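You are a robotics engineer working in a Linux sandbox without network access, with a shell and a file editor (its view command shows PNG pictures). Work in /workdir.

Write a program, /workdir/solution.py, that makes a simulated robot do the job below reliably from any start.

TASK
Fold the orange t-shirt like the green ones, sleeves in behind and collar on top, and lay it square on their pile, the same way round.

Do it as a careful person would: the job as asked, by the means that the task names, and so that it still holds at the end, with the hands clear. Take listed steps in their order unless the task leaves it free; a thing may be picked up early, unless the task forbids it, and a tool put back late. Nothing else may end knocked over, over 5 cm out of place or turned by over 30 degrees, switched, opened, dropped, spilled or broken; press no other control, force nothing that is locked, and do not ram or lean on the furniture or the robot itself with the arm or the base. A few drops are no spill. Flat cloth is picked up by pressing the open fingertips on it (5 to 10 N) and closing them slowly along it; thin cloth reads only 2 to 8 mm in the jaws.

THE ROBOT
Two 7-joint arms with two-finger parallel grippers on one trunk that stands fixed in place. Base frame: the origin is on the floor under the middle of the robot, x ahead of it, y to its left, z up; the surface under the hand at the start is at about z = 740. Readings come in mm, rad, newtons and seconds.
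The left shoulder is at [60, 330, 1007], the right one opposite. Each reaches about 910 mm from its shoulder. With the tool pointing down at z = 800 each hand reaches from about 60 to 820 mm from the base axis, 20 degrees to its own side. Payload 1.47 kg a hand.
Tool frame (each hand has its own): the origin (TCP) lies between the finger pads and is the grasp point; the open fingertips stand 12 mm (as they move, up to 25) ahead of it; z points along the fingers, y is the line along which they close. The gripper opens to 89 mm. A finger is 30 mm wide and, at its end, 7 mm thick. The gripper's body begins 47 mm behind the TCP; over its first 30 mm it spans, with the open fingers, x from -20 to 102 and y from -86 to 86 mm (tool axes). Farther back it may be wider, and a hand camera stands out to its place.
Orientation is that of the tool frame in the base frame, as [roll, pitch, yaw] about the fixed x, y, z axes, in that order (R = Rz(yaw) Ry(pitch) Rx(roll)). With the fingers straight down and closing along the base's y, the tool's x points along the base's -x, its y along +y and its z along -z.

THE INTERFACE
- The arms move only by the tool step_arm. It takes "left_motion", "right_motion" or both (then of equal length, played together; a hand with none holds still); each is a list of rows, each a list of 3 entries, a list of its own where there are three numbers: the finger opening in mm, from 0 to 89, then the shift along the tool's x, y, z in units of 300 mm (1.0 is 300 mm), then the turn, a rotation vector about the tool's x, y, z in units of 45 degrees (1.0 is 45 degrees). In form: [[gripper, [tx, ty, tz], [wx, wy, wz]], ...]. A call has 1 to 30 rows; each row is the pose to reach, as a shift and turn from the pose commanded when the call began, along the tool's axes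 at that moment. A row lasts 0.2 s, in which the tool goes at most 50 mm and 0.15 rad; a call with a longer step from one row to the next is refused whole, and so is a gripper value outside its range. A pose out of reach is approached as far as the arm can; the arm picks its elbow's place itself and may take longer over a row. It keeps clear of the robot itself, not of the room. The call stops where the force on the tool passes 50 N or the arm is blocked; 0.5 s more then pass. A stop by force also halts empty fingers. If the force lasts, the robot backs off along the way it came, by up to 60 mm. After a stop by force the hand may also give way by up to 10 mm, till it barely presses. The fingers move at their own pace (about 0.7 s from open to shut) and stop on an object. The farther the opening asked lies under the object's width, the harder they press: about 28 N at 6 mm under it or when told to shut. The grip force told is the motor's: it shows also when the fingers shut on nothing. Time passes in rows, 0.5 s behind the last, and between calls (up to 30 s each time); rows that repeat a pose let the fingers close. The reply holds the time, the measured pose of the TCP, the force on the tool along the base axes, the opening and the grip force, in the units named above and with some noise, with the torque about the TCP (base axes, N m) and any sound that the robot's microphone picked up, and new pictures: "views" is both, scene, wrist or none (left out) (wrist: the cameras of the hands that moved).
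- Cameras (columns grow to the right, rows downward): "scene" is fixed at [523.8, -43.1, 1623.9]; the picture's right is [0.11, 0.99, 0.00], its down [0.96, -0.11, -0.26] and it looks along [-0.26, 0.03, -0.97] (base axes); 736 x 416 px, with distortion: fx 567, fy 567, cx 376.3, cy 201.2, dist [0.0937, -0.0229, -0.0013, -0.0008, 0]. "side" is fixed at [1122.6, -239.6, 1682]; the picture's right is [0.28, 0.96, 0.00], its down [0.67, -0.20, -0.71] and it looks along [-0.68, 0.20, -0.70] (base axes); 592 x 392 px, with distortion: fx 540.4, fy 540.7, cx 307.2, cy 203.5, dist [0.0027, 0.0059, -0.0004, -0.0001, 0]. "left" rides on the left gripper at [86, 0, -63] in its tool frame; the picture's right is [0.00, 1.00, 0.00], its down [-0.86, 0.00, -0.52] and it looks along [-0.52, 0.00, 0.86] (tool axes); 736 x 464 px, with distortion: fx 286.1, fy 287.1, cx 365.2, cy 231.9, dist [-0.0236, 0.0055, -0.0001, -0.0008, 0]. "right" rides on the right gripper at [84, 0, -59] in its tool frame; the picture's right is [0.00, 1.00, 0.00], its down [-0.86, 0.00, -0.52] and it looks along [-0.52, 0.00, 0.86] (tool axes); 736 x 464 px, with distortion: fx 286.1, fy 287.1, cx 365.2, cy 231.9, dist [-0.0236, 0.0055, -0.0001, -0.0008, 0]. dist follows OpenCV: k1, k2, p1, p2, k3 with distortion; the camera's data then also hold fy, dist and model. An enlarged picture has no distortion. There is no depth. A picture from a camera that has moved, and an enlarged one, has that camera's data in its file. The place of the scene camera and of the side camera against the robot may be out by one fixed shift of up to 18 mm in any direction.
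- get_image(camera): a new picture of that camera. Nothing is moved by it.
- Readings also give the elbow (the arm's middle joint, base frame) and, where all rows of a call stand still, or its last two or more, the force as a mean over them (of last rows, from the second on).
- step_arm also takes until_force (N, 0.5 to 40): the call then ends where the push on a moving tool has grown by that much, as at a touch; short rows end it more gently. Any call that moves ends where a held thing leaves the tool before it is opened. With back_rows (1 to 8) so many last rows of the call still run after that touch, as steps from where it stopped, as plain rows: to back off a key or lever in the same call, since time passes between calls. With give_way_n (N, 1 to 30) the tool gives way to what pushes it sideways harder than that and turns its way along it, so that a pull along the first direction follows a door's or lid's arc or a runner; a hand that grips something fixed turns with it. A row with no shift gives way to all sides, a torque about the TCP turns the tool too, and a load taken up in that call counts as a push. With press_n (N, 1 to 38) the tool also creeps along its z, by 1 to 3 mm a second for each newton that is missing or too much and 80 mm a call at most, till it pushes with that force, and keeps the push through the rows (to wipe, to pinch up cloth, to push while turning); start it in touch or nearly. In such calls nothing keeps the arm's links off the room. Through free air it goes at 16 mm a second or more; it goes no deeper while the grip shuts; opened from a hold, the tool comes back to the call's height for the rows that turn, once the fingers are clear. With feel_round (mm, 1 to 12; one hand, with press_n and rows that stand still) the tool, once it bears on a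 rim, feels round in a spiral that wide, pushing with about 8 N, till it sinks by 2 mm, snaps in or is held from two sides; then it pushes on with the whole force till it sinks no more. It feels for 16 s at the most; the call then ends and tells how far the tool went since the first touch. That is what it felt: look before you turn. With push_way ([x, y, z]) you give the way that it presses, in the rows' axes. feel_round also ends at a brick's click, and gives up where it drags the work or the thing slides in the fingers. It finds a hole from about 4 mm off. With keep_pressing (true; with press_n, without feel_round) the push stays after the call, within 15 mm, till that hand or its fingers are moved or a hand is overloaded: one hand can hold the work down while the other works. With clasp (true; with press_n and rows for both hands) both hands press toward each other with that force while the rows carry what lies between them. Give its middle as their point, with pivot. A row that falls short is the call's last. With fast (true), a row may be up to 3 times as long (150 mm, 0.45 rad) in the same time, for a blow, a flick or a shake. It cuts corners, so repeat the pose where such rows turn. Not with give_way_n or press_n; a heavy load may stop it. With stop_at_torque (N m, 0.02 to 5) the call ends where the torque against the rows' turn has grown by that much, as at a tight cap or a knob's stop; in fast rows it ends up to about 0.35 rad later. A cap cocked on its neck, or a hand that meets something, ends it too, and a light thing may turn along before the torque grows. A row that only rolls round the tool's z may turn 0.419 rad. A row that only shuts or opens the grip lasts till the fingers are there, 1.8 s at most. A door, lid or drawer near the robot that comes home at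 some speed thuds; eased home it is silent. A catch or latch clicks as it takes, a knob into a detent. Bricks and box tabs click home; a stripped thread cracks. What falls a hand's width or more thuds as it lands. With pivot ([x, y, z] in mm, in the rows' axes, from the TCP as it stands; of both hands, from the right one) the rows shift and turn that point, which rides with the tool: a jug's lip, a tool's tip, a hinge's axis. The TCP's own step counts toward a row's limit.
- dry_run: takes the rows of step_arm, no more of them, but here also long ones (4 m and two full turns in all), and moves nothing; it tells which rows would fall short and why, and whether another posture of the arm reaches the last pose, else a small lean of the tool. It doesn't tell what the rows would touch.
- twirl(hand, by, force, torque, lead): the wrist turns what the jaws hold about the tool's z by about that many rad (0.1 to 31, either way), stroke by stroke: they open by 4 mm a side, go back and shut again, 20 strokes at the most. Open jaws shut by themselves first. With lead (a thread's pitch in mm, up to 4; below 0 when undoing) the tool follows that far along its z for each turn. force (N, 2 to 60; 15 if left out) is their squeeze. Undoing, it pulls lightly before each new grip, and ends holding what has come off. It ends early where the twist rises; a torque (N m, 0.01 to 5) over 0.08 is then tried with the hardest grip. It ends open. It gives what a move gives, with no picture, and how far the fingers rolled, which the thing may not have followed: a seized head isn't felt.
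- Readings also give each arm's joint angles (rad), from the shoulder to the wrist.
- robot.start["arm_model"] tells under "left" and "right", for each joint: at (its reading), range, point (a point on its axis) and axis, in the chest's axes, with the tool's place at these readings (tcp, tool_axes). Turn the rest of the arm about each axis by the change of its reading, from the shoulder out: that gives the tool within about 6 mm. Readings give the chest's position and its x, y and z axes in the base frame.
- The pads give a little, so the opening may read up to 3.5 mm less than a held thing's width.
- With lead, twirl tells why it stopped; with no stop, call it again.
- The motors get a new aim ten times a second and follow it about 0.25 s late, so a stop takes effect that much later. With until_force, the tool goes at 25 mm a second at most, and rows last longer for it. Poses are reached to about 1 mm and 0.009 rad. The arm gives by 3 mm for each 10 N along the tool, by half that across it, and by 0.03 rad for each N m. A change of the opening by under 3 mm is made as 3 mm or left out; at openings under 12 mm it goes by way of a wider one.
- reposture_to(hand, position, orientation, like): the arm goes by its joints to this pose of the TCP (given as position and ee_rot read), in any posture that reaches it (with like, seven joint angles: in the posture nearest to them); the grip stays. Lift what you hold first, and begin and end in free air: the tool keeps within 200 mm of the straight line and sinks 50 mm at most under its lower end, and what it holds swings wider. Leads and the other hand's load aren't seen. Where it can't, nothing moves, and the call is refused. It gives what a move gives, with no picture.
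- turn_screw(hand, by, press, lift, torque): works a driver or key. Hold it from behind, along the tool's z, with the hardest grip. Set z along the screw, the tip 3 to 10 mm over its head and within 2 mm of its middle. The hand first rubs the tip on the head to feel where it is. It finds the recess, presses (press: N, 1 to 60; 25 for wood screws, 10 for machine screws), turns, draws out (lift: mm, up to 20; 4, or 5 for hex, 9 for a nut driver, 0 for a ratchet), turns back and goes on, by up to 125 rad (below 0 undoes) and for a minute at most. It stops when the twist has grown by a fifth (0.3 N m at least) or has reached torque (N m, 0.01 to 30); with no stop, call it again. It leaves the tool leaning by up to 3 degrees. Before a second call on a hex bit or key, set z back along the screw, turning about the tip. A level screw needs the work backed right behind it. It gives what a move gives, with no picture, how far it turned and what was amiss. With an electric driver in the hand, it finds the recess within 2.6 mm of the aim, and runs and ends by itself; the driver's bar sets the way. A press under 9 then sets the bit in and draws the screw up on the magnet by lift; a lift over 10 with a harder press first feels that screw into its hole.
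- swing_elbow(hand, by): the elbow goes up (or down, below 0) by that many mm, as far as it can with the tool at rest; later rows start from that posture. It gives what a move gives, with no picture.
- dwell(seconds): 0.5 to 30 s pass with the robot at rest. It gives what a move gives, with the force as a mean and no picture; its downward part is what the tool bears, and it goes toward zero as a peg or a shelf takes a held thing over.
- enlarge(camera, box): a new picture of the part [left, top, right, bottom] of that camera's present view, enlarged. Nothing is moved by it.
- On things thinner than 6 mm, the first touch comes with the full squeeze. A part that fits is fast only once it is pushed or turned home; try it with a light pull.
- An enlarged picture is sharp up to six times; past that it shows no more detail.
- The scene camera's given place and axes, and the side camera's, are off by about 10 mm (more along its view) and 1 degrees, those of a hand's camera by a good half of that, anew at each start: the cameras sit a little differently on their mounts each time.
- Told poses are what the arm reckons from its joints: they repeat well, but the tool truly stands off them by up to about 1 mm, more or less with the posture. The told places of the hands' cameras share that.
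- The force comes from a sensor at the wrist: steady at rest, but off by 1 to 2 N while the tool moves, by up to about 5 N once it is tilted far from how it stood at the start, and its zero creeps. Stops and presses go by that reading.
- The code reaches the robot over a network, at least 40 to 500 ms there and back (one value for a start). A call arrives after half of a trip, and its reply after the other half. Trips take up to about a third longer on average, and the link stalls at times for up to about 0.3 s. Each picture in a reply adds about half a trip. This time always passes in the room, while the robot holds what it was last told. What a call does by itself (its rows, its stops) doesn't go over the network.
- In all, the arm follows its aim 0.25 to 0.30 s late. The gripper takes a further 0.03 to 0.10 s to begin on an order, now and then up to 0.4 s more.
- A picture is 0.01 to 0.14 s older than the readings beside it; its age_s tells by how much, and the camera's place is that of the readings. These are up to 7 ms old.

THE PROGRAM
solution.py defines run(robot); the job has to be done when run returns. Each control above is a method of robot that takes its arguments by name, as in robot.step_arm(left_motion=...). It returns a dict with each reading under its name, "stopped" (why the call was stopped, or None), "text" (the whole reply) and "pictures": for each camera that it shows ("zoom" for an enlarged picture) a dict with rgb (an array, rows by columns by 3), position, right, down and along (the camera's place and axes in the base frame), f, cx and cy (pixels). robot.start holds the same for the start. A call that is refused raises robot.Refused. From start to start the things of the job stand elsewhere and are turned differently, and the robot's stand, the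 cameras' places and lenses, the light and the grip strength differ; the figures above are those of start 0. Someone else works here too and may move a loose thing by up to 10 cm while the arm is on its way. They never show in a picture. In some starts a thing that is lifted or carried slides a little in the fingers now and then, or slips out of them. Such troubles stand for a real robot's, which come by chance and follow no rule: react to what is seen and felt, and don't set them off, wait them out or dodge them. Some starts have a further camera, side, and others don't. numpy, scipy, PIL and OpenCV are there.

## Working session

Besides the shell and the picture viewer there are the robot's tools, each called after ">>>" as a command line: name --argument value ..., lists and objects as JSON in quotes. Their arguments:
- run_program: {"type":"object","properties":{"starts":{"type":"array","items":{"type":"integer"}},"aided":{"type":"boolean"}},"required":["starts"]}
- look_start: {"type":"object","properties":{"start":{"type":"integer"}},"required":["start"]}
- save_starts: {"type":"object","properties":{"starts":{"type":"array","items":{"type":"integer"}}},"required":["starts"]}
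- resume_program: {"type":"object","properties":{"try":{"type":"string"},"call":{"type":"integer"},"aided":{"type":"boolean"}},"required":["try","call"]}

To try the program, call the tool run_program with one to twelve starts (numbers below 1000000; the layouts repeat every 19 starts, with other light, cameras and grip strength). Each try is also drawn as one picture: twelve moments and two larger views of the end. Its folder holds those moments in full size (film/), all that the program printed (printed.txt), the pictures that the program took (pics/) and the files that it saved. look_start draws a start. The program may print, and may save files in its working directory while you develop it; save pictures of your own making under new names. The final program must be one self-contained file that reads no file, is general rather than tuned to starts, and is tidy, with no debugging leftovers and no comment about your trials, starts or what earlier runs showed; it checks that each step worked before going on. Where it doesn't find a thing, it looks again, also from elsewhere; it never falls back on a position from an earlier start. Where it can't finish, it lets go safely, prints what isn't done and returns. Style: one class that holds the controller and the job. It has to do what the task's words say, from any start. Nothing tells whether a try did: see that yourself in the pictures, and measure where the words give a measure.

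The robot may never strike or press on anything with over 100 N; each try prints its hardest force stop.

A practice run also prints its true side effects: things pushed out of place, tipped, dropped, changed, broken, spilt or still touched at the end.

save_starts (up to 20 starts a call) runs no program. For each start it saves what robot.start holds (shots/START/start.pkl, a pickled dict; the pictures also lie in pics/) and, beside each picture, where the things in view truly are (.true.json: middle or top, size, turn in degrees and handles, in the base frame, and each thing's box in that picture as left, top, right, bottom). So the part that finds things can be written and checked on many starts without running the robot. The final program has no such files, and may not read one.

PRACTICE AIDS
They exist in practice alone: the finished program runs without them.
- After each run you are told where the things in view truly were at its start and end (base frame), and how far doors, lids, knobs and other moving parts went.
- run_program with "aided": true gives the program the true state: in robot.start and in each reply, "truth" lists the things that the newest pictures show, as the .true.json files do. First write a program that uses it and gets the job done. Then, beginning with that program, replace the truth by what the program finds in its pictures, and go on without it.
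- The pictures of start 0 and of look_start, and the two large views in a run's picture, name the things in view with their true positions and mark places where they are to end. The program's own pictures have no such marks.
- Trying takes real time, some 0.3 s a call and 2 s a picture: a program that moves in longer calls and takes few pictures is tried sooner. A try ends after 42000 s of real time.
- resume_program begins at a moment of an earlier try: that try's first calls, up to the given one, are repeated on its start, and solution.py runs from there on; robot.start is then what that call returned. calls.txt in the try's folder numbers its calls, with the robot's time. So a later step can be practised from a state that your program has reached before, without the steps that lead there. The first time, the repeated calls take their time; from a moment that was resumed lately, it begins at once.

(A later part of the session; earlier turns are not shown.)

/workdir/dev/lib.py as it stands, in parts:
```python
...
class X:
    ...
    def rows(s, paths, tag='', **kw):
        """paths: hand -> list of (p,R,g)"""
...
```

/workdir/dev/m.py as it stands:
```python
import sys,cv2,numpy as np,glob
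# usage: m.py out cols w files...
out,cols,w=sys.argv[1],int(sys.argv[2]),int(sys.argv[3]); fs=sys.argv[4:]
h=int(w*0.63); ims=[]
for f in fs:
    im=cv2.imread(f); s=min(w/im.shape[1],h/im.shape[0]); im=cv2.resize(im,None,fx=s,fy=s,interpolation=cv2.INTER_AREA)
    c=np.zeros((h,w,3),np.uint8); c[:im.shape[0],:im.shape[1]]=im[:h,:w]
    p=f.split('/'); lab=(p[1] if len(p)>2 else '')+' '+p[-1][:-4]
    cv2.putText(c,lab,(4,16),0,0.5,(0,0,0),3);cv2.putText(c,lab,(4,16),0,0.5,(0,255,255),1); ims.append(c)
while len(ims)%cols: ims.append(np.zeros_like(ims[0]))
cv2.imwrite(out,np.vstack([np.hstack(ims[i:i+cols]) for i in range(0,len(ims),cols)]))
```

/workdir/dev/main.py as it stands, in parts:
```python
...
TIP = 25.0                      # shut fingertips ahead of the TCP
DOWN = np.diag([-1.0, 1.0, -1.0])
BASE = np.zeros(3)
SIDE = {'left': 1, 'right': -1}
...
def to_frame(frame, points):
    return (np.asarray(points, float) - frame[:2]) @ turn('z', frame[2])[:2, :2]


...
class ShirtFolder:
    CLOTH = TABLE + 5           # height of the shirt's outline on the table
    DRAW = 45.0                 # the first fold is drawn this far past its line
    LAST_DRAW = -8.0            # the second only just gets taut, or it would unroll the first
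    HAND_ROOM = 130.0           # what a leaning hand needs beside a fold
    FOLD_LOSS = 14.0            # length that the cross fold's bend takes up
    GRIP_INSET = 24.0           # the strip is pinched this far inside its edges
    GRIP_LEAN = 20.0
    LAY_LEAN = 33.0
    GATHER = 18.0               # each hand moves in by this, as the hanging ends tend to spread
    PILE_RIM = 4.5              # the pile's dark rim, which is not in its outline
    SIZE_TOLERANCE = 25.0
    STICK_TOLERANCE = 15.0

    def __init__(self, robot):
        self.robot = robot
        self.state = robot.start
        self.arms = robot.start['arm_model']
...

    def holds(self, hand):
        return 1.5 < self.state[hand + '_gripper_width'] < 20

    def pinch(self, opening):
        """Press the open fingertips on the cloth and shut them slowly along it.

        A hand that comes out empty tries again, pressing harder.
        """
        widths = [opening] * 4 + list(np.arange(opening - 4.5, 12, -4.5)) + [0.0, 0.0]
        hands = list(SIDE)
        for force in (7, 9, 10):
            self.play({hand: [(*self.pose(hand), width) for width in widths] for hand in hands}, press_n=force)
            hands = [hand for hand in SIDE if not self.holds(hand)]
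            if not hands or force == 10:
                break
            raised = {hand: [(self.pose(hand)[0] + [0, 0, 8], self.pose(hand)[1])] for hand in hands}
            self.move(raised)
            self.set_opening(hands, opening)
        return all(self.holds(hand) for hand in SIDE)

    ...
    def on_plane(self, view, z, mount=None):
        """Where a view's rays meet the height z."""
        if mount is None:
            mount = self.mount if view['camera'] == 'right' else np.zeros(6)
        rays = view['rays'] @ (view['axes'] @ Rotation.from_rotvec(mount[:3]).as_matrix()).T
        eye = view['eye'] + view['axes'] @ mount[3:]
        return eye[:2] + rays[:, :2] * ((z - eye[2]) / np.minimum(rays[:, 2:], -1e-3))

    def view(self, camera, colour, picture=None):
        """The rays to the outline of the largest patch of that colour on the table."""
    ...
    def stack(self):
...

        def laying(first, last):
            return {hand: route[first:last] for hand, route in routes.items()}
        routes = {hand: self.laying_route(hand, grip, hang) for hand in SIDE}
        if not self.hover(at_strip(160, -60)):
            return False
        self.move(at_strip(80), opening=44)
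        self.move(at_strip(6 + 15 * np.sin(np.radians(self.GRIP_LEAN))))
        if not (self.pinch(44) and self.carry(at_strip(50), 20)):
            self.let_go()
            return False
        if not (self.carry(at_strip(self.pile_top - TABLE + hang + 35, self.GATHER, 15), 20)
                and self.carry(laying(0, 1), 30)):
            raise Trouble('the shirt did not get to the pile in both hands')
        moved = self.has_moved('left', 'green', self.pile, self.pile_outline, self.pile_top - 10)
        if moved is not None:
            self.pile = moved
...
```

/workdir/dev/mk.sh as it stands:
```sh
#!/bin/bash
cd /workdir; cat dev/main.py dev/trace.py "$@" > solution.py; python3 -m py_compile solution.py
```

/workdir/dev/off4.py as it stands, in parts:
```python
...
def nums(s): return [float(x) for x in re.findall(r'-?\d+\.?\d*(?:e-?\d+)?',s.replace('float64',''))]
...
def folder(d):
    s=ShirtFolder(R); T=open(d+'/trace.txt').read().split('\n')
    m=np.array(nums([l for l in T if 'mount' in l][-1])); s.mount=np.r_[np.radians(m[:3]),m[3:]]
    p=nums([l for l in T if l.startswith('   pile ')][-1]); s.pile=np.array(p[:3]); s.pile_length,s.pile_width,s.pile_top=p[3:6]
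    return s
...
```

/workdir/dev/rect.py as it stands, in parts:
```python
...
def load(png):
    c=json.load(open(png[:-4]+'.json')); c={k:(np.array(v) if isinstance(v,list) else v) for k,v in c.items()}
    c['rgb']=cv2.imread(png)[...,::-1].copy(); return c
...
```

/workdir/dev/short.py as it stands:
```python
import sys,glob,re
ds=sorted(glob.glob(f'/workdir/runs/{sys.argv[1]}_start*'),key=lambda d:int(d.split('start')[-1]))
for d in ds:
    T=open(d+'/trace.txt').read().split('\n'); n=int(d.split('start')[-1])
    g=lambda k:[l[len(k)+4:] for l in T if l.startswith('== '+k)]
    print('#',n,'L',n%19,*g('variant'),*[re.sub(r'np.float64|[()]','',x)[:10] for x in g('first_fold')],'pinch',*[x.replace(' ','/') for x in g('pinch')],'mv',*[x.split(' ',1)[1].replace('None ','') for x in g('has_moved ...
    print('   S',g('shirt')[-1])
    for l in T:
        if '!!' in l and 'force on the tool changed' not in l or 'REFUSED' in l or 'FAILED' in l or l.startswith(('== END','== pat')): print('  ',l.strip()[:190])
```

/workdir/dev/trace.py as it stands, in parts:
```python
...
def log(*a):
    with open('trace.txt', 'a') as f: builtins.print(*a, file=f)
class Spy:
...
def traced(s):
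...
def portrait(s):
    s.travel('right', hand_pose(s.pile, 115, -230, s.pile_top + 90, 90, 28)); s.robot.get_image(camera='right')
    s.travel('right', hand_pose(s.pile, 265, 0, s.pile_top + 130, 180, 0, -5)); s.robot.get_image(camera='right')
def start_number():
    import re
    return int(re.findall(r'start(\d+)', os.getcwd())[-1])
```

View /workdir/viz/a.png

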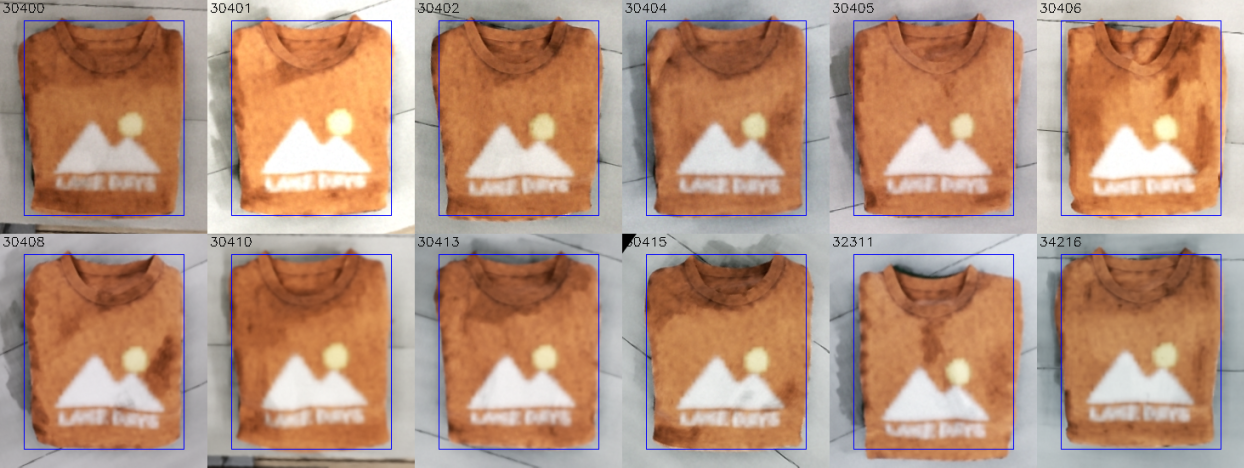

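```bash
cd /workdir && for s in 022_start30406 022_start30408 016_start1000; do echo $s; grep -E 'g[1-9][0-9]? |!!' runs/$s/trace.txt | sed -E 's/ q\[[^]]*\]//g; s/ real=[0-9]+//' | sed -E 's/^ +([0-9]+) .*\| l .* (w[0-9.]+ g[0-9]+) \| r .* (w[0-9.]+ g[0-9]+)/\1: \2 \3;/' | tail -n +4| cut -c1-150 | tr '\n' ' '; echo; done; for s in 30406 30410 30408 30402; do ls runs/022_start$s/pics/*_right.png | tail -2; done | tr '\n' ' ' > /tmp/l.txt; python3 - <<'E'
import cv2,numpy as np
fs=open('/tmp/l.txt').read().split()
ims=[cv2.resize(cv2.imread(f)[170:400,230:520],None,fx=1.55,fy=1.55,interpolation=cv2.INTER_CUBIC)[::-1,::-1] for f in fs]
cv2.imwrite('/workdir/viz/a.png',np.vstack([np.hstack(ims[0::2]),np.hstack(ims[1::2])]))
E
```

```text
022_start30406
19: w88.7 g0 w0.0 g22; 27: w4.4 g7 w4.4 g5; 28: w4.4 g6 w4.4 g5; 29: w4.4 g6 w4.4 g5; 43: w4.4 g6 w4.8 g7; 44: w4.1 g6 w4.4 g6; 45: w4.1 g6 w4.4 g6; 62: w6.0 g10 w4.1 g28; 63: w4.8 g28 w3.6 g28; 64: w4.8 g28 w3.6 g28; 65: w4.8 g28 w3.6 g28; 67: w4.8 g28 w3.6 g28; 68: w4.4 g28 w3.2 g28; 
022_start30408
19: w88.8 g0 w0.0 g23; 27: w5.3 g6 w4.4 g4; 28: w4.4 g4 w3.9 g4; 29: w4.4 g4 w3.9 g4; 43: w5.3 g6 w3.9 g28; 44: w4.4 g5 w3.7 g28; 45: w4.4 g4 w3.7 g28; 62: w4.8 g28 w4.8 g28; 63: w4.8 g28 w4.4 g28; 64: w4.8 g28 w4.4 g28; 65: w4.4 g28 w4.4 g28; 67: w4.4 g28 w3.9 g28; 68: w3.9 g27 w3.9 g28; 
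016_start1000
17: w88.8 g0 w0.0 g23; 25: w3.6 g28 w4.1 g8; 26: w3.6 g28 w4.1 g7; 27: w3.6 g28 w4.1 g8; 41: w5.2 g7 w4.8 g6; 42: w4.8 g7 w4.3 g5; 43: w4.8 g7 w4.3 g4; 60: w4.8 g28 w4.8 g28; 61: w4.8 g28 w4.8 g28; 63: w6.9 g9 w8.4 g13; 64: w6.9 g8 w6.9 g8; 65: w6.9 g7 w6.9 g9; 66: w6.9 g8 w6.9 g8; 83: w6.4 g9 w6.4 g8; 84: w6.0 g9 w6.0 g7; 85: w6.0 g9 w4.8 g28; 86: w4.8 g28 w4.3 g28; 88: w4.8 g28 w4.3 g27; 
```

View /workdir/viz/a.png

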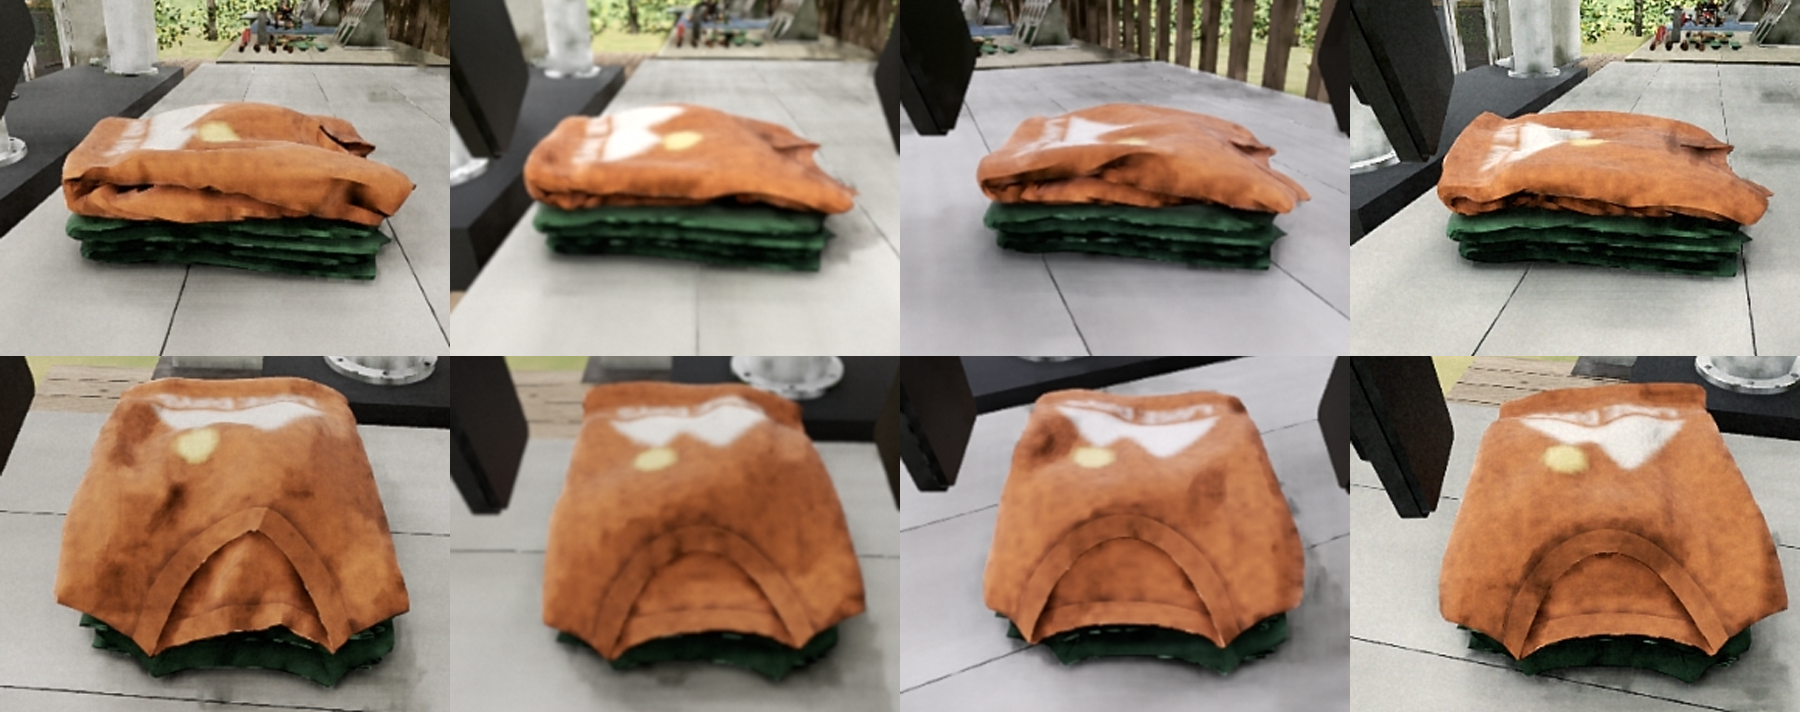

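```bash
cd /workdir && grep -A40 -E '^ +59 ' runs/016_start1000/trace.txt | sed -E 's/ q\[[^]]*\]//g; s/ real=[0-9]+//; s/np.float64//g' | cut -c1-150 | head -44; grep -A22 'def pinch' runs/016_start1000/solution.py; grep -A6 'self.pinch(44' runs/016_start1000/solution.py
```

```text
   59 step_a t=131.4 | l [465 254 775] F[0 0 0] w43.5 g0 | r [505 116 776] F[0 0 1] w43.5 g0
   60 step_a t=135.7 | l [468 252 773] F[0 0 8] w4.8 g28 | r [506 120 772] F[ 0 -2  8] w4.8 g28
   61 step_a t=136.6 | l [466 252 776] F[ 1 -1 -1] w4.8 g28 | r [504 119 774] F[0 0 1] w4.8 g28
   62 step_a t=137.8 | l [466 252 776] F[ 0  0 -1] w43.5 g0 | r [504 119 774] F[0 0 0] w43.5 g0
   63 step_a t=146.9 | l [468 249 772] F[-1  0 10] w6.9 g9 | r [506 125 772] F[1 0 9] w8.4 g13
== pinch 6.9 8.4
   64 step_a t=148.2 | l [464 253 808] F[ 1 -2 -1] w6.9 g8 | r [502 114 805] F[-1  1  0] w6.9 g8
== FAILED move 64
== FAILED carry 64
   65 step_a t=149.2 | l [464 253 800] F[ 1 -1 -1] w6.9 g7 | r [502 114 804] F[-1  1  0] w6.9 g9
   66 step_a t=150.2 | l [464 253 800] F[ 1 -2 -1] w6.9 g8 | r [502 114 801] F[-1  1  0] w6.9 g8
   67 step_a t=151.6 | l [464 253 800] F[ 0  0 -1] w39.6 g0 | r [502 114 800] F[0 0 0] w40.0 g0
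   68 step_a t=153.1 | l [463 253 930] F[ 0  0 -2] w39.6 g0 | r [502 114 800] F[0 0 0] w40.0 g0
   69 step_a t=154.7 | l [464 253 930] F[ 0 -1 -1] w39.6 g0 | r [502 114 930] F[-1  0  0] w40.0 g0
   70 step_a t=155.9 | l [464 253 930] F[ 0  0 -1] w88.8 g0 | r [502 114 930] F[-1  0  0] w88.8 g0
== FAILED stack 70
   71 repost t=157.3 | l [ 400  430 1045] F[0 0 0] w88.8 g0 | r [501 114 930] F[-1  0  0] w88.8 g0
   72 repost t=161.2 | l [ 400  430 1045] F[ 0  0 -1] w88.8 g0 | r [ 474   82 1143] F[0 0 0] w88.8 g0
   74 repost t=164.6 | l [ 400  430 1045] F[0 0 0] w88.8 g0 | r [ 419  123 1142] F[0 0 0] w88.8 g0
== register (array([249.2, 116.5,  15.4]), (0.7933884297520661))
== shirt [249. 117.  15.] - 92/-84 92/-85 89/-80 u 52..442
   76 repost t=169.2 | l [ 400  430 1045] F[0 0 0] w88.8 g0 | r [ 382 -324 1043] F[0 0 0] w88.8 g0
   pile [ 271.3 -242.3   -9.8] 223.8 179.6 780.7
== tilt left (27.0, 40)
== tilt left (27.0, 10)
== tilt right (27.0, 40)
== tilt right (45.0, -10)
   78 repost t=174.3 | l [ 400  430 1045] F[0 0 0] w88.8 g0 | r [485  46 922] F[-1  0  0] w88.8 g0
   79 repost t=175.9 | l [412 301 923] F[ 1  0 -1] w88.8 g0 | r [485  46 922] F[-1  0  0] w88.8 g0
== register (array([-1.7, -3.1,  0.3]), (0.9014084507042254))
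== has_moved orange None 847 0.85
   81 step_a t=178.7 | l [428 243 843] F[ 0  0 -1] w43.5 g0 | r [468 105 844] F[0 0 0] w43.5 g0
   82 step_a t=179.7 | l [428 243 775] F[ 0 -1  1] w43.5 g0 | r [468 104 775] F[0 0 0] w43.5 g0
   83 step_a t=188.4 | l [431 242 773] F[1 0 8] w6.4 g9 | r [468 109 771] F[-1 -1  7] w6.4 g8
== pinch 6.4 6.4
   84 step_a t=189.7 | l [425 243 810] F[ 0 -1 -1] w6.0 g9 | r [466 103 808] F[-1  0  0] w6.0 g7
   85 step_a t=193.5 | l [ 431  218 1048] F[ 1  0 -1] w6.0 g9 | r [ 456  125 1048] F[0 0 0] w4.8 g28
   86 step_a t=197.5 | l [ 482 -227 1041] F[ 1  0 -2] w4.8 g28 | r [ 467 -329 1042] F[-1  0 -1] w4.3 g28
== register (array([30.7, 13.8, -7.3]), (0.6385542168674698))
== has_moved green None 494 0.59
   88 step_a t=202.1 | l [ 296 -169  827] F[ 0 -1  0] w4.8 g28 | r [ 276 -325  823] F[ 0 -1  1] w4.3 g27
    def pinch(self, opening, least=1.5):
        """Press the open fingertips on the cloth and shut them slowly along it.

        A hand that comes out with less than `least` in its jaws tries again, pressing harder.
        """
        widths = [opening] * 4 + list(np.arange(opening - 4.5, 12, -4.5)) + [0.0, 0.0]
        hands = list(SIDE)
        for force in (7, 9, 10):
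            self.play({hand: [(*self.pose(hand), width) for width in widths] for hand in hands}, press_n=force)
            hands = [hand for hand in SIDE if not self.holds(hand, least)]
            if not hands or force == 10:
                break
            raised = {hand: [(self.pose(hand)[0] + [0, 0, 8], self.pose(hand)[1])] for hand in hands}
            self.move(raised)
            self.set_opening(hands, opening)
        return all(self.holds(hand) for hand in SIDE)

    def carry(self, routes, step):
        """Move with the cloth in both hands; False if that was cut short or a hand lost it."""
        return self.move(routes, step=step) and all(self.holds(hand) for hand in SIDE)

    def let_go(self):
        """Set down what the hands hold, open them and lift them straight up."""
        if not (self.pinch(44, least=5.8) and self.carry(at_strip(50), 20)):
            self.let_go()
            return False
        if not (self.carry(at_strip(self.pile_top - TABLE + hang + 25, self.GATHER, 15), 20)
                and self.carry(laying(0, 1), 30)):
            raise Trouble('the shirt did not get to the pile in both hands')
        moved = self.has_moved('green', self.pile, self.pile_outline, self.pile_top - 10)
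```

```bash
cd /workdir && cat > dev/off7.py <<'E'
from off4 import *
res=[]
for r in ('013','014','015','016','017','018','022'):
  for d in sorted(glob.glob(f'/workdir/runs/{r}_start*')):
    try: s=folder(d)
    except Exception: continue
    T=open(d+'/trace.txt').read().split('\n'); rows=[]
    for l in T:
        m=re.match(r'\s+(\d+) step_a t=([\d.]+).*?\| l \[(.*?)\] F\[(.*?)\] w([\d.]+) g(\d+).*?\| r \[(.*?)\] F\[(.*?)\] w([\d.]+) g(\d+)',l)
        if m: rows.append((int(m[1]),float(m[5]),float(m[9]),nums(m[3]),nums(m[7]),int(m[6]),int(m[10])))
    k=[i for i in range(1,len(rows)) if 42<rows[i-1][1]<47 and 42<rows[i-1][2]<47 and rows[i][1]<12]
    if not k: continue
    b=rows[k[0]]; P=np.array([b[3][:2],b[4][:2]]); dd=P[0]-P[1]; fr=np.r_[P.mean(0),np.degrees(np.arctan2(-dd[0],dd[1]))]
    best=None
    for f in sorted(glob.glob(d+'/pics/*_right.png')):
        c=rect.load(f)
        if c['position'][2]<1150: continue
        w=s.view('right','orange',c)
        if 55000<w['area']<95000 and w['whole']: best=to_frame(fr,s.on_plane(w,749))
    if best is None: continue
    q=best[np.abs(best[:,0])<20,1]; h=np.linalg.norm(dd)/2
    if not (q>0).any() or not (q<0).any(): continue
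    for e,wd,g,n in ((np.median(q[q>0])-h,b[1],b[5],'L'),(-np.median(q[q<0])-h,b[2],b[6],'R')): res.append((e,wd,g,d[14:]+n))
res.sort()
E=np.array([r[:2] for r in res])
for lo in range(4,36,3):
    m=(E[:,0]>=lo)&(E[:,0]<lo+3)
    if m.any(): print(lo,m.sum(),'mean %.1f'%E[m,1].mean(),'low',np.sort(E[m,1])[:7])
print([(round(r[0]),*r[1:]) for r in res if r[1]<5.3])
E
cd dev; python3 off7.py
```

```text
10 1 mean 4.4 low [4.4]
13 4 mean 6.4 low [5.  6.4 6.8 7.6]
16 56 mean 6.8 low [4.5 4.8 4.8 4.9 6.  6.  6. ]
19 19 mean 6.9 low [4.8 6.  6.4 6.4 6.4 6.4 6.5]
[(13, 4.4, 6, '015_start463R'), (16, 5.0, 8, '016_start1003L'), (17, 4.8, 28, '022_start30408L'), (18, 4.8, 28, '017_start7609L'), (18, 4.5, 28, '018_start11405L'), (19, 4.9, 28, '016_start1002R'), (19, 4.8, 28, '022_start30408R')]
```

```bash
cd /workdir && cp dev/main.py dev/main_022.py && python3 - <<'E'
p='dev/main.py'; s=open(p).read()
def rep(a,b):
    global s
    assert s.count(a)==1,(a,s.count(a)); s=s.replace(a,b)
rep("    GATHER = 18.0 ","    GATHER = 17.0 ")
rep("    GRIP_INSET = 24.0 ","    GRIP_INSET = 29.0 ")
rep("    GRIP_LEAN = 20.0\n","    GRIP_LEAN = 20.0\n    ALL_LAYERS = 4.65           # a pinch of the strip that reads less has missed the tucked-in side\n")
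rep('''    def holds(self, hand):
        return 1.5 < self.state[hand + '_gripper_width'] < 20

    def pinch(self, opening):
        """Press the open fingertips on the cloth and shut them slowly along it.

        A hand that comes out empty tries again, pressing harder.
        """''','''    def holds(self, hand, least=EMPTY):
        return least < self.state[hand + '_gripper_width'] < 20

    def pinch(self, opening, least=EMPTY):
        """Press the open fingertips on the cloth and shut them slowly along it.

        A hand that comes out with less than `least` in its jaws tries again, pressing harder.
        """''')
rep("hands = [hand for hand in SIDE if not self.holds(hand)]","hands = [hand for hand in SIDE if not self.holds(hand, least)]")
rep("self.pinch(44) and","self.pinch(44, self.ALL_LAYERS) and")
rep("DOWN = np.diag","EMPTY = 1.5                     # jaws that read less hold nothing\nDOWN = np.diag")
open(p,'w').write(s)
E
cat > dev/t8.py <<'E'
def run(robot):
    k = start_number() // 1900 % 8
    s = traced(ShirtFolder(Spy(robot))); log('== variant', k)
    if k in (3, 4):
        ho = s.holds; once = []
        def holds(hand, least=EMPTY):
            if least > 2 and hand == ('left', 'right')[k - 3] and not once:
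                once.append(1); log('== END first pinch', s.state['left_gripper_width'], s.state['right_gripper_width']); return False
            return ho(hand, least)
        s.holds = holds
    s.run()
    portrait(s)
E
dev/mk.sh dev/t8.py; python3 -c "print([45600+l for l in (3,7,9,11,12,14,17,18,5,6)], 45600+3*1900+16, 45600+4*1900+15, 45600//1900%8)"
```

```text
[45603, 45607, 45609, 45611, 45612, 45614, 45617, 45618, 45605, 45606] 51316 53215 0
```

>>> run_program --starts '[45603,45607,45609,45611,45612,45614,45617,45618,45605,45606,51316,53215]' --aided true

```text
start 45603: the program ran to its end; ended at 198 s after 81 calls; force stops 0; side effects: none; picture: runs/023_start45603/film.png
truly, at the start (base frame, mm): orange t-shirt middle [460.0, -63.0, 742.0], its own corners (two of the hem, then the upper outer ends) [[222.0, 94.0, 742.0], [236.0, -239.0, 742.0], [586.0, -310.0, 743.0], [564.0, 195.0, 743.0]], the middle of its top edge [663.0, -54.0, 742.0], 100% lying open; folded green t-shirt middle [417.0, -433.0, 771.0], turned -109.0 degrees; folded green t-shirt middle [426.0, -431.0, 750.0], turned -112.0 degrees
truly, at the end (base frame, mm): orange t-shirt middle [410.0, -433.0, 797.0], its own corners (two of the hem, then the upper outer ends) [[465.0, -442.0, 783.0], [472.0, -494.0, 793.0], [486.0, -443.0, 799.0], [444.0, -477.0, 794.0]], the middle of its top edge [518.0, -465.0, 783.0], 28% lying open; folded green t-shirt middle [417.0, -433.0, 771.0], turned -109.0 degrees; folded green t-shirt middle [426.0, -431.0, 750.0], turned -112.0 degrees
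The orange shirt lies folded on the pile.

start 45607: the program ran to its end; ended at 170 s after 79 calls; force stops 0; side effects: none; picture: runs/023_start45607/film.png
truly, at the start (base frame, mm): orange t-shirt middle [470.0, 41.0, 742.0], its own corners (two of the hem, then the upper outer ends) [[230.0, 195.0, 742.0], [248.0, -137.0, 742.0], [598.0, -205.0, 743.0], [571.0, 299.0, 743.0]], the middle of its top edge [673.0, 52.0, 742.0], 100% lying open; folded green t-shirt middle [387.0, -375.0, 771.0], turned -80.0 degrees; folded green t-shirt middle [398.0, -363.0, 750.0], turned -83.0 degrees
truly, at the end (base frame, mm): orange t-shirt middle [379.0, -374.0, 796.0], its own corners (two of the hem, then the upper outer ends) [[438.0, -329.0, 785.0], [472.0, -369.0, 786.0], [414.0, -330.0, 798.0], [453.0, -395.0, 801.0]], the middle of its top edge [493.0, -352.0, 783.0], 28% lying open; folded green t-shirt middle [387.0, -375.0, 771.0], turned -80.0 degrees; folded green t-shirt middle [398.0, -363.0, 750.0], turned -83.0 degrees
The orange shirt lies folded on the pile.

start 45609: the program ran to its end; ended at 180 s after 81 calls; force stops 0; side effects: none; picture: runs/023_start45609/film.png
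truly, at the start (base frame, mm): orange t-shirt middle [483.0, 164.0, 742.0], its own corners (two of the hem, then the upper outer ends) [[240.0, 313.0, 742.0], [264.0, -19.0, 742.0], [616.0, -80.0, 743.0], [579.0, 424.0, 743.0]], the middle of its top edge [685.0, 179.0, 742.0], 100% lying open; folded green t-shirt middle [433.0, -343.0, 771.0], turned -109.0 degrees; folded green t-shirt middle [442.0, -341.0, 750.0], turned -111.0 degrees
truly, at the end (base frame, mm): orange t-shirt middle [413.0, -340.0, 796.0], its own corners (two of the hem, then the upper outer ends) [[477.0, -333.0, 786.0], [476.0, -385.0, 783.0], [473.0, -300.0, 799.0], [461.0, -401.0, 796.0]], the middle of its top edge [532.0, -379.0, 783.0], 28% lying open; folded green t-shirt middle [433.0, -343.0, 771.0], turned -109.0 degrees; folded green t-shirt middle [442.0, -341.0, 750.0], turned -111.0 degrees
The orange shirt lies folded on the pile.

start 45611: the program ran to its end; ended at 173 s after 79 calls; force stops 0; side effects: none; picture: runs/023_start45611/film.png
truly, at the start (base frame, mm): orange t-shirt middle [482.0, 44.0, 742.0], its own corners (two of the hem, then the upper outer ends) [[267.0, 230.0, 742.0], [236.0, -101.0, 742.0], [574.0, -218.0, 743.0], [619.0, 285.0, 743.0]], the middle of its top edge [684.0, 25.0, 742.0], 100% lying open; folded green t-shirt middle [400.0, -414.0, 771.0], turned -116.0 degrees; folded green t-shirt middle [408.0, -409.0, 750.0], turned -118.0 degrees
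truly, at the end (base frame, mm): orange t-shirt middle [392.0, -412.0, 796.0], its own corners (two of the hem, then the upper outer ends) [[486.0, -413.0, 789.0], [453.0, -481.0, 783.0], [448.0, -409.0, 796.0], [434.0, -474.0, 804.0]], the middle of its top edge [500.0, -453.0, 783.0], 29% lying open; folded green t-shirt middle [400.0, -414.0, 771.0], turned -116.0 degrees; folded green t-shirt middle [408.0, -409.0, 750.0], turned -118.0 degrees
The orange shirt lies folded on the pile.

start 45612: the program ran to its end; ended at 178 s after 79 calls; force stops 0; side effects: none; picture: runs/023_start45612/film.png
truly, at the start (base frame, mm): orange t-shirt middle [518.0, 140.0, 742.0], its own corners (two of the hem, then the upper outer ends) [[251.0, 240.0, 742.0], [338.0, -82.0, 742.0], [694.0, -74.0, 743.0], [562.0, 413.0, 743.0]], the middle of its top edge [714.0, 193.0, 742.0], 100% lying open; folded green t-shirt middle [383.0, -262.0, 771.0], turned -101.0 degrees; folded green t-shirt middle [393.0, -264.0, 750.0], turned -104.0 degrees
truly, at the end (base frame, mm): orange t-shirt middle [371.0, -259.0, 798.0], its own corners (two of the hem, then the upper outer ends) [[444.0, -233.0, 783.0], [439.0, -295.0, 791.0], [420.0, -264.0, 811.0], [435.0, -299.0, 806.0]], the middle of its top edge [484.0, -279.0, 783.0], 28% lying open; folded green t-shirt middle [383.0, -262.0, 771.0], turned -101.0 degrees; folded green t-shirt middle [393.0, -264.0, 750.0], turned -104.0 degrees
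The orange shirt lies folded on the pile.

start 45614: the program ran to its end; ended at 198 s after 88 calls; force stops 0; side effects: none; picture: runs/023_start45614/film.png
truly, at the start (base frame, mm): orange t-shirt middle [491.0, 65.0, 742.0], its own corners (two of the hem, then the upper outer ends) [[232.0, 185.0, 742.0], [295.0, -142.0, 742.0], [651.0, -161.0, 743.0], [556.0, 335.0, 743.0]], the middle of its top edge [690.0, 103.0, 742.0], 100% lying open; folded green t-shirt middle [403.0, -360.0, 771.0], turned -101.0 degrees; folded green t-shirt middle [413.0, -362.0, 750.0], turned -103.0 degrees
truly, at the end (base frame, mm): orange t-shirt middle [391.0, -354.0, 797.0], its own corners (two of the hem, then the upper outer ends) [[461.0, -335.0, 788.0], [451.0, -375.0, 792.0], [435.0, -335.0, 796.0], [469.0, -380.0, 793.0]], the middle of its top edge [507.0, -373.0, 783.0], 28% lying open; folded green t-shirt middle [403.0, -360.0, 771.0], turned -101.0 degrees; folded green t-shirt middle [413.0, -362.0, 750.0], turned -103.0 degrees
The orange shirt lies folded on the pile.

start 45617: the program ran to its end; ended at 186 s after 81 calls; force stops 0; side effects: none; picture: runs/023_start45617/film.png
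truly, at the start (base frame, mm): orange t-shirt middle [495.0, 32.0, 742.0], its own corners (two of the hem, then the upper outer ends) [[283.0, 222.0, 742.0], [247.0, -109.0, 742.0], [582.0, -232.0, 743.0], [636.0, 270.0, 743.0]], the middle of its top edge [697.0, 10.0, 742.0], 100% lying open; folded green t-shirt middle [392.0, -405.0, 771.0], turned -79.0 degrees; folded green t-shirt middle [403.0, -393.0, 750.0], turned -82.0 degrees
truly, at the end (base frame, mm): orange t-shirt middle [380.0, -406.0, 800.0], its own corners (two of the hem, then the upper outer ends) [[421.0, -361.0, 788.0], [455.0, -407.0, 784.0], [407.0, -367.0, 798.0], [456.0, -419.0, 798.0]], the middle of its top edge [493.0, -380.0, 783.0], 28% lying open; folded green t-shirt middle [392.0, -405.0, 771.0], turned -79.0 degrees; folded green t-shirt middle [403.0, -393.0, 750.0], turned -82.0 degrees
The orange shirt lies folded on the pile.

start 45618: the program ran to its end; ended at 179 s after 81 calls; force stops 0; side effects: none; picture: runs/023_start45618/film.png
truly, at the start (base frame, mm): orange t-shirt middle [482.0, 45.0, 742.0], its own corners (two of the hem, then the upper outer ends) [[253.0, 214.0, 742.0], [249.0, -119.0, 742.0], [594.0, -209.0, 743.0], [600.0, 296.0, 743.0]], the middle of its top edge [685.0, 43.0, 742.0], 100% lying open; folded green t-shirt middle [401.0, -374.0, 771.0], turned -99.0 degrees; folded green t-shirt middle [411.0, -377.0, 750.0], turned -102.0 degrees
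truly, at the end (base frame, mm): orange t-shirt middle [391.0, -372.0, 800.0], its own corners (two of the hem, then the upper outer ends) [[440.0, -356.0, 783.0], [450.0, -389.0, 798.0], [442.0, -367.0, 808.0], [459.0, -408.0, 804.0]], the middle of its top edge [502.0, -383.0, 783.0], 27% lying open; folded green t-shirt middle [401.0, -374.0, 771.0], turned -99.0 degrees; folded green t-shirt middle [411.0, -377.0, 750.0], turned -102.0 degrees
The orange shirt lies folded on the pile.

start 45605: the program ran to its end; ended at 204 s after 95 calls; force stops 0; side effects: none; picture: runs/023_start45605/film.png
truly, at the start (base frame, mm): orange t-shirt middle [469.0, 1.0, 742.0], its own corners (two of the hem, then the upper outer ends) [[222.0, 143.0, 742.0], [256.0, -188.0, 742.0], [609.0, -239.0, 743.0], [558.0, 263.0, 743.0]], the middle of its top edge [671.0, 21.0, 742.0], 100% lying open; folded green t-shirt middle [442.0, -404.0, 771.0], turned -104.0 degrees; folded green t-shirt middle [452.0, -405.0, 750.0], turned -107.0 degrees
truly, at the end (base frame, mm): orange t-shirt middle [434.0, -403.0, 795.0], its own corners (two of the hem, then the upper outer ends) [[520.0, -383.0, 786.0], [490.0, -536.0, 782.0], [509.0, -393.0, 799.0], [465.0, -441.0, 786.0]], the middle of its top edge [549.0, -430.0, 783.0], 30% lying open; folded green t-shirt middle [442.0, -405.0, 771.0], turned -104.0 degrees; folded green t-shirt middle [452.0, -405.0, 750.0], turned -107.0 degrees
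The orange shirt lies folded on the pile.

start 45606: the program ran to its end; ended at 169 s after 81 calls; force stops 0; side effects: none; picture: runs/023_start45606/film.png
truly, at the start (base frame, mm): orange t-shirt middle [481.0, 5.0, 742.0], its own corners (two of the hem, then the upper outer ends) [[224.0, 129.0, 742.0], [282.0, -199.0, 742.0], [638.0, -223.0, 743.0], [549.0, 274.0, 743.0]], the middle of its top edge [681.0, 41.0, 742.0], 100% lying open; folded green t-shirt middle [376.0, -467.0, 771.0], turned -87.0 degrees; folded green t-shirt middle [387.0, -461.0, 750.0], turned -90.0 degrees
truly, at the end (base frame, mm): orange t-shirt middle [362.0, -467.0, 796.0], its own corners (two of the hem, then the upper outer ends) [[429.0, -419.0, 791.0], [433.0, -476.0, 790.0], [427.0, -413.0, 800.0], [427.0, -497.0, 793.0]], the middle of its top edge [485.0, -470.0, 783.0], 29% lying open; folded green t-shirt middle [376.0, -467.0, 771.0], turned -87.0 degrees; folded green t-shirt middle [387.0, -462.0, 750.0], turned -90.0 degrees
The orange shirt lies folded on the pile.

start 51316: the program ran to its end; ended at 175 s after 82 calls; force stops 0; side effects: none; picture: runs/023_start51316/film.png
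truly, at the start (base frame, mm): orange t-shirt middle [491.0, -56.0, 742.0], its own corners (two of the hem, then the upper outer ends) [[243.0, 84.0, 742.0], [279.0, -247.0, 742.0], [633.0, -294.0, 743.0], [577.0, 207.0, 743.0]], the middle of its top edge [693.0, -34.0, 742.0], 100% lying open; folded green t-shirt middle [375.0, -366.0, 771.0], turned -90.0 degrees; folded green t-shirt middle [385.0, -363.0, 750.0], turned -93.0 degrees
truly, at the end (base frame, mm): orange t-shirt middle [362.0, -367.0, 799.0], its own corners (two of the hem, then the upper outer ends) [[426.0, -357.0, 784.0], [447.0, -397.0, 783.0], [436.0, -322.0, 802.0], [388.0, -367.0, 786.0]], the middle of its top edge [481.0, -365.0, 783.0], 27% lying open; folded green t-shirt middle [375.0, -366.0, 771.0], turned -90.0 degrees; folded green t-shirt middle [385.0, -363.0, 750.0], turned -93.0 degrees
The orange shirt lies folded on the pile.

start 53215: the program ran to its end; ended at 174 s after 82 calls; force stops 0; side effects: none; picture: runs/023_start53215/film.png
truly, at the start (base frame, mm): orange t-shirt middle [472.0, -11.0, 742.0], its own corners (two of the hem, then the upper outer ends) [[225.0, 131.0, 742.0], [259.0, -200.0, 742.0], [612.0, -251.0, 743.0], [561.0, 251.0, 743.0]], the middle of its top edge [674.0, 9.0, 742.0], 100% lying open; folded green t-shirt middle [418.0, -399.0, 771.0], turned -54.0 degrees; folded green t-shirt middle [422.0, -393.0, 750.0], turned -57.0 degrees
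truly, at the end (base frame, mm): orange t-shirt middle [407.0, -405.0, 798.0], its own corners (two of the hem, then the upper outer ends) [[445.0, -341.0, 788.0], [469.0, -390.0, 788.0], [426.0, -338.0, 809.0], [463.0, -386.0, 794.0]], the middle of its top edge [508.0, -345.0, 785.0], 29% lying open; folded green t-shirt middle [418.0, -399.0, 771.0], turned -54.0 degrees; folded green t-shirt middle [422.0, -393.0, 750.0], turned -57.0 degrees
The orange shirt lies folded on the pile.
```

```bash
cd /workdir; python3 dev/short.py 023 | sed 's/ tilt .*//; s/np.float64//g' | grep -v '^   S' | cut -c1-170; python3 dev/off4.py 023 | cut -c1-90; python3 dev/tops.py 023 -3
```

```text
# 45603 L 3 0 1, 60.1101 pinch 4.9/5.1 4.3/4.9 6.8/6.8 mv 716 1.0 821 0.74 917 0.9 406 1.0
   == END  86/-80 86/-85 87/-89 89/-94 92/-96 92/-96 u -1..228 own 159,7|182,-40|180,12|150,-33 neck [217.   1.] top 821
# 45605 L 5 0 1, 45.0 pinch 5.5/4.8 3.6/5.1 6.8/6.8 mv 747 1.0 606 1.0 905 0.88 310 0.97
   == END  86/-86 90/-98 93/-104 99/-109 100/-118 97/-91 u -3..230 own 184,37|186,-126|176,25|143,-31 neck [223.  -3.] top 818
   == pat (-1, (173.7320520154688), (-94.07490363677198))
   == END  87/-87 90/-97 93/-103 99/-104 100/-115 97/-81 u -3..230 own 185,37|186,-122|176,25|143,-31 neck [223.  -3.] top 818
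   == pat (-1, (175.7725439503906), (-94.07490363677198))
   == END  86/-88 90/-96 93/-103 99/-106 100/-112 97/-83 u -3..231 own 185,37|187,-119|176,25|143,-31 neck [223.  -3.] top 818
# 45606 L 6 0 1, 45.0 pinch 4.8/4.4 5.5/4.1 6.3/7.8 mv 741 1.0 688 0.73 913 0.86 379 0.89
   == END  87/-86 90/-87 90/-91 94/-90 95/-91 94/-94 u -7..232 own 171,40|170,-17|169,47|162,-37 neck [222. -15.] top 819
# 45607 L 7 0 -1, 45.0 pinch 4.8/4.4 4.8/4.8 6.4/8.8 mv 823 0.77 670 1.0 905 0.93 341 0.95
   == END  86/-88 87/-90 91/-90 97/-90 99/-91 96/-93 u -1..230 own 171,35|197,-11|148,39|173,-33 neck [221.   2.] top 818
# 45609 L 9 0 -1, 130.65 pinch 5.1/4.1 4.9/4.1 7.3/6.5 mv 733 0.66 677 1.0 945 0.94 302 0.97
   == END  84/-88 86/-88 86/-92 90/-94 92/-91 92/-92 u -11..229 own 153,22|167,-28|139,52|158,-48 neck [219.  -6.] top 819
# 45611 L 11 0 -1, 49.168 pinch 4.6/4.6 4.9/4.9 7.6/7.6 mv 631 1.0 686 1.0 904 0.95 377 0.99
   == END  86/-89 86/-91 90/-94 96/-98 97/-101 99/-97 u -3..230 own 190,35|188,-40|154,23|168,-42 neck [220.   5.] top 818
# 45612 L 12 0 -1, 22.781 pinch 6.1/4.1 5.4/6.5 8.2/8.5 mv 561 0.77 697 1.0 912 0.96 329 0.71
   == END  87/-84 87/-88 92/-90 98/-94 98/-92 94/-90 u -7..225 own 168,39|174,-23|150,4|171,-28 neck [216.   1.] top 822
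# 45614 L 14 0 -1, 45.0 pinch 4.8/4.4 5.3/4.8 6.8/8.3 mv 761 0.74 690 1.0 949 0.82 314 1.0
   == END  87/-86 89/-89 96/-90 103/-91 104/-93 104/-93 u -7..231 own 166,35|162,-7|141,29|181,-10 neck [218.   5.] top 823
   == pat (1, (178.12240431054158), (94.61699621392115))
   == END  87/-87 89/-89 95/-90 95/-91 95/-93 93/-93 u -8..231 own 166,33|163,-8|140,29|181,-10 neck [218.   3.] top 825
# 45617 L 17 0 -1, 45.0 pinch 5.2/4.4 5.6/4.4 7.2/7.5 mv 838 0.73 669 1.0 883 0.94 349 0.91
   == END  85/-84 88/-87 95/-85 100/-85 99/-89 98/-90 u -3..228 own 151,36|175,-16|136,33|173,-28 neck [218.   3.] top 825
# 45618 L 18 0 -1, 45.0 pinch 4.1/5.2 5.2/4.3 6.7/7.5 mv 835 0.74 657 1.0 899 1.0 384 0.78
   == END  81/-85 85/-83 89/-83 93/-81 95/-81 96/-78 u -3..228 own 149,22|163,-9|152,11|175,-27 neck [214.   4.] top 826
# 51316 L 16 3 1, 67.6994 pinch 4.8/4.8 4.0/4.4 7.3/6.8 mv 707 1.0 806 0.75 908 0.86 308 0.99
   == END first pinch 7.3 6.8
   == END  84/-83 85/-86 85/-91 85/-93 86/-97 87/-97 u -6..229 own 164,8|185,-32|174,43|126,-1 neck [219.  -0.] top 823
# 53215 L 15 4 1, 45.0 pinch 4.4/4.4 4.0/4.8 6.4/7.6 mv 743 1.0 770 0.77 901 0.84 270 1.0
   == END first pinch 6.4 6.0
   == END  86/-91 89/-92 94/-91 99/-90 101/-89 100/-91 u -8..231 own 169,29|159,-25|155,43|156,-18 neck [217. -11.] top 822
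023_start45603 horns [[228, 49], [225, -51]] du 3 mid 1 gap 100 dip 16 green 0 0
023_start45605 horns [[229, 48], [231, -52]] du -2 mid 4 gap 100 dip 13 green 0 0
023_start45606 horns [[233, 43], [231, -61]] du 2 mid -10 gap 104 dip 14 green 0 0
023_start45607 horns [[230, 55], [230, -49]] du 0 mid -0 gap 104 dip 13 green 0 0
023_start45609 horns [[228, 48], [229, -56]] du -1 mid -3 gap 104 dip 15 green 0 0
023_start45611 horns [[228, 56], [230, -48]] du -2 mid 5 gap 104 dip 13 green 0 0
023_start45612 horns [[225, 51], [224, -52]] du 1 mid -3 gap 103 dip 14 green 0 0
023_start45614 horns [[226, 53], [232, -48]] du -6 mid 2 gap 101 dip 17 green 0 0
023_start45617 horns [[226, 55], [228, -45]] du -2 mid -0 gap 100 dip 15 green 0 0
023_start45618 horns [[226, 51], [228, -46]] du -1 mid -3 gap 97 dip 17 green 0 0
023_start51316 horns [[228, 48], [229, -53]] du -1 mid 2 gap 101 dip 15 green 0 0
023_start53215 horns [[230, 40], [232, -56]] du -2 mid -13 gap 96 dip 15 green 0 0
```

View /workdir/viz/a.png

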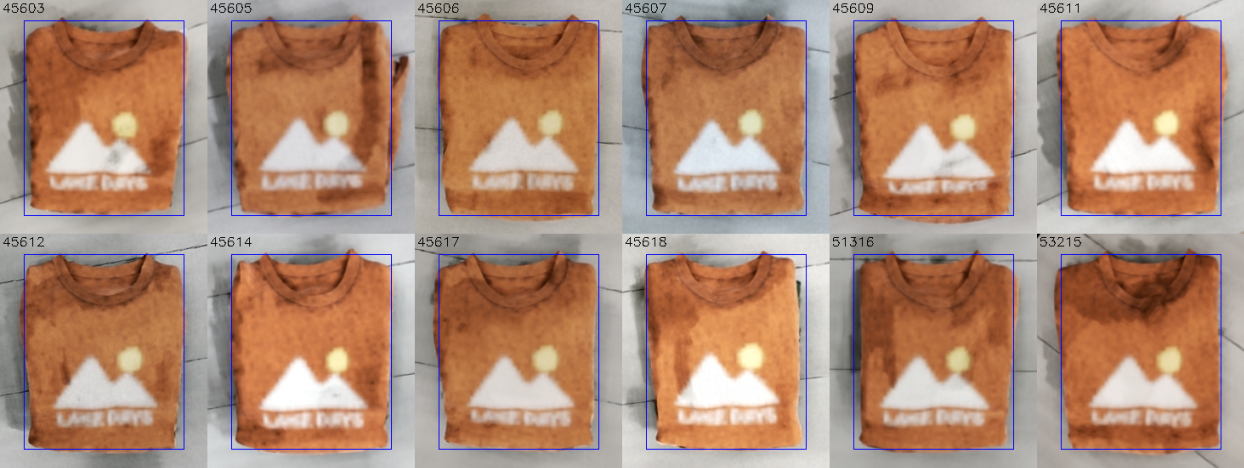

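```bash
cd /workdir && d=runs/023_start45605; grep -E '== shirt|tilt' $d/trace.txt | cut -c1-170; ls $d/pics/*.png | xargs -n1 basename | tail -12 | tr '\n' ' '; grep -E '^ +(7[4-9]|8[0-7]) ' $d/trace.txt | sed -E 's/ q\[[^]]*\]//g; s/\| l [^|]*//' | cut -c1-100; R=($(ls $d/pics/*_right.png)); n=${#R[@]}; python3 dev/m.py viz/a.png 3 620 ${R[$((n-9))]} $(ls $d/pics/*_left.png | tail -1) ${R[$((n-5))]} ${R[$((n-3))]} ${R[$((n-2))]} ${R[$((n-1))]}
```

```text
== shirt [238. -25.   7.] 165/-164 165/-165 256/-258 165/-169 u -2..447 own 4,169|-1,-164|343,-256|352,249 neck [436.  -5.] top 748
== tilt left (35, 0)
== tilt right (25, 0)
== shirt [230.  34.   7.] 83/-164 90/-166 90/-258 92/-169 u -4..446 own 8,13|-1,-162|344,-256|348,-64 neck [435.  -6.] top 760
== tilt left (35, 0)
== tilt right (35, 0)
== shirt [228.  23.   7.] 87/-91 88/-84 90/-80 92/-80 u -3..446 own 8,13|2,-21|346,40|352,-66 neck [433.  -5.] top 765
== tilt left (33.0, 47)
== tilt left (33.0, 10)
== tilt right (33.0, 40)
== tilt right (33.0, 10)
051_right.png 067_right.png 069_right.png 072_right.png 076_right.png 085_left.png 095_right.png 103_right.png 112_right.png 113_right.png 117_right.png 119_right.png    75 repost t=166.2 real=1185 | r [ 458 -572  933] F[0 0 0] w88.3 g0
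   76 step_a t=167.9 real=1186 | r [ 458 -572  812] F[0 0 0] w49.6 g0
   77 step_a t=169.9 real=1196 | r [ 471 -506  811] F[0 0 0] w49.6 g0
   78 step_a t=172.4 real=1210 | r [ 457 -573  934] F[ 0  0 -1] w49.6 g0
   79 step_a t=174.4 real=1211 | r [ 457 -573  932] F[0 0 0] w88.3 g0
   80 repost t=178.8 real=1214 | r [ 441 -466 1064] F[0 0 0] w88.3 g0
   82 repost t=183.3 real=1217 | r [ 457 -572  934] F[0 0 0] w88.3 g0
   83 step_a t=185.1 real=1218 | r [ 458 -571  810] F[0 0 0] w49.6 g0
   84 step_a t=187.1 real=1227 | r [ 470 -506  812] F[0 0 0] w49.6 g1
   85 step_a t=189.6 real=1241 | r [ 457 -572  933] F[0 0 0] w49.6 g0
   86 step_a t=190.8 real=1242 | r [ 458 -572  933] F[0 0 0] w88.3 g0
   87 repost t=195.2 real=1244 | r [ 441 -466 1064] F[0 0 0] w88.3 g0
```

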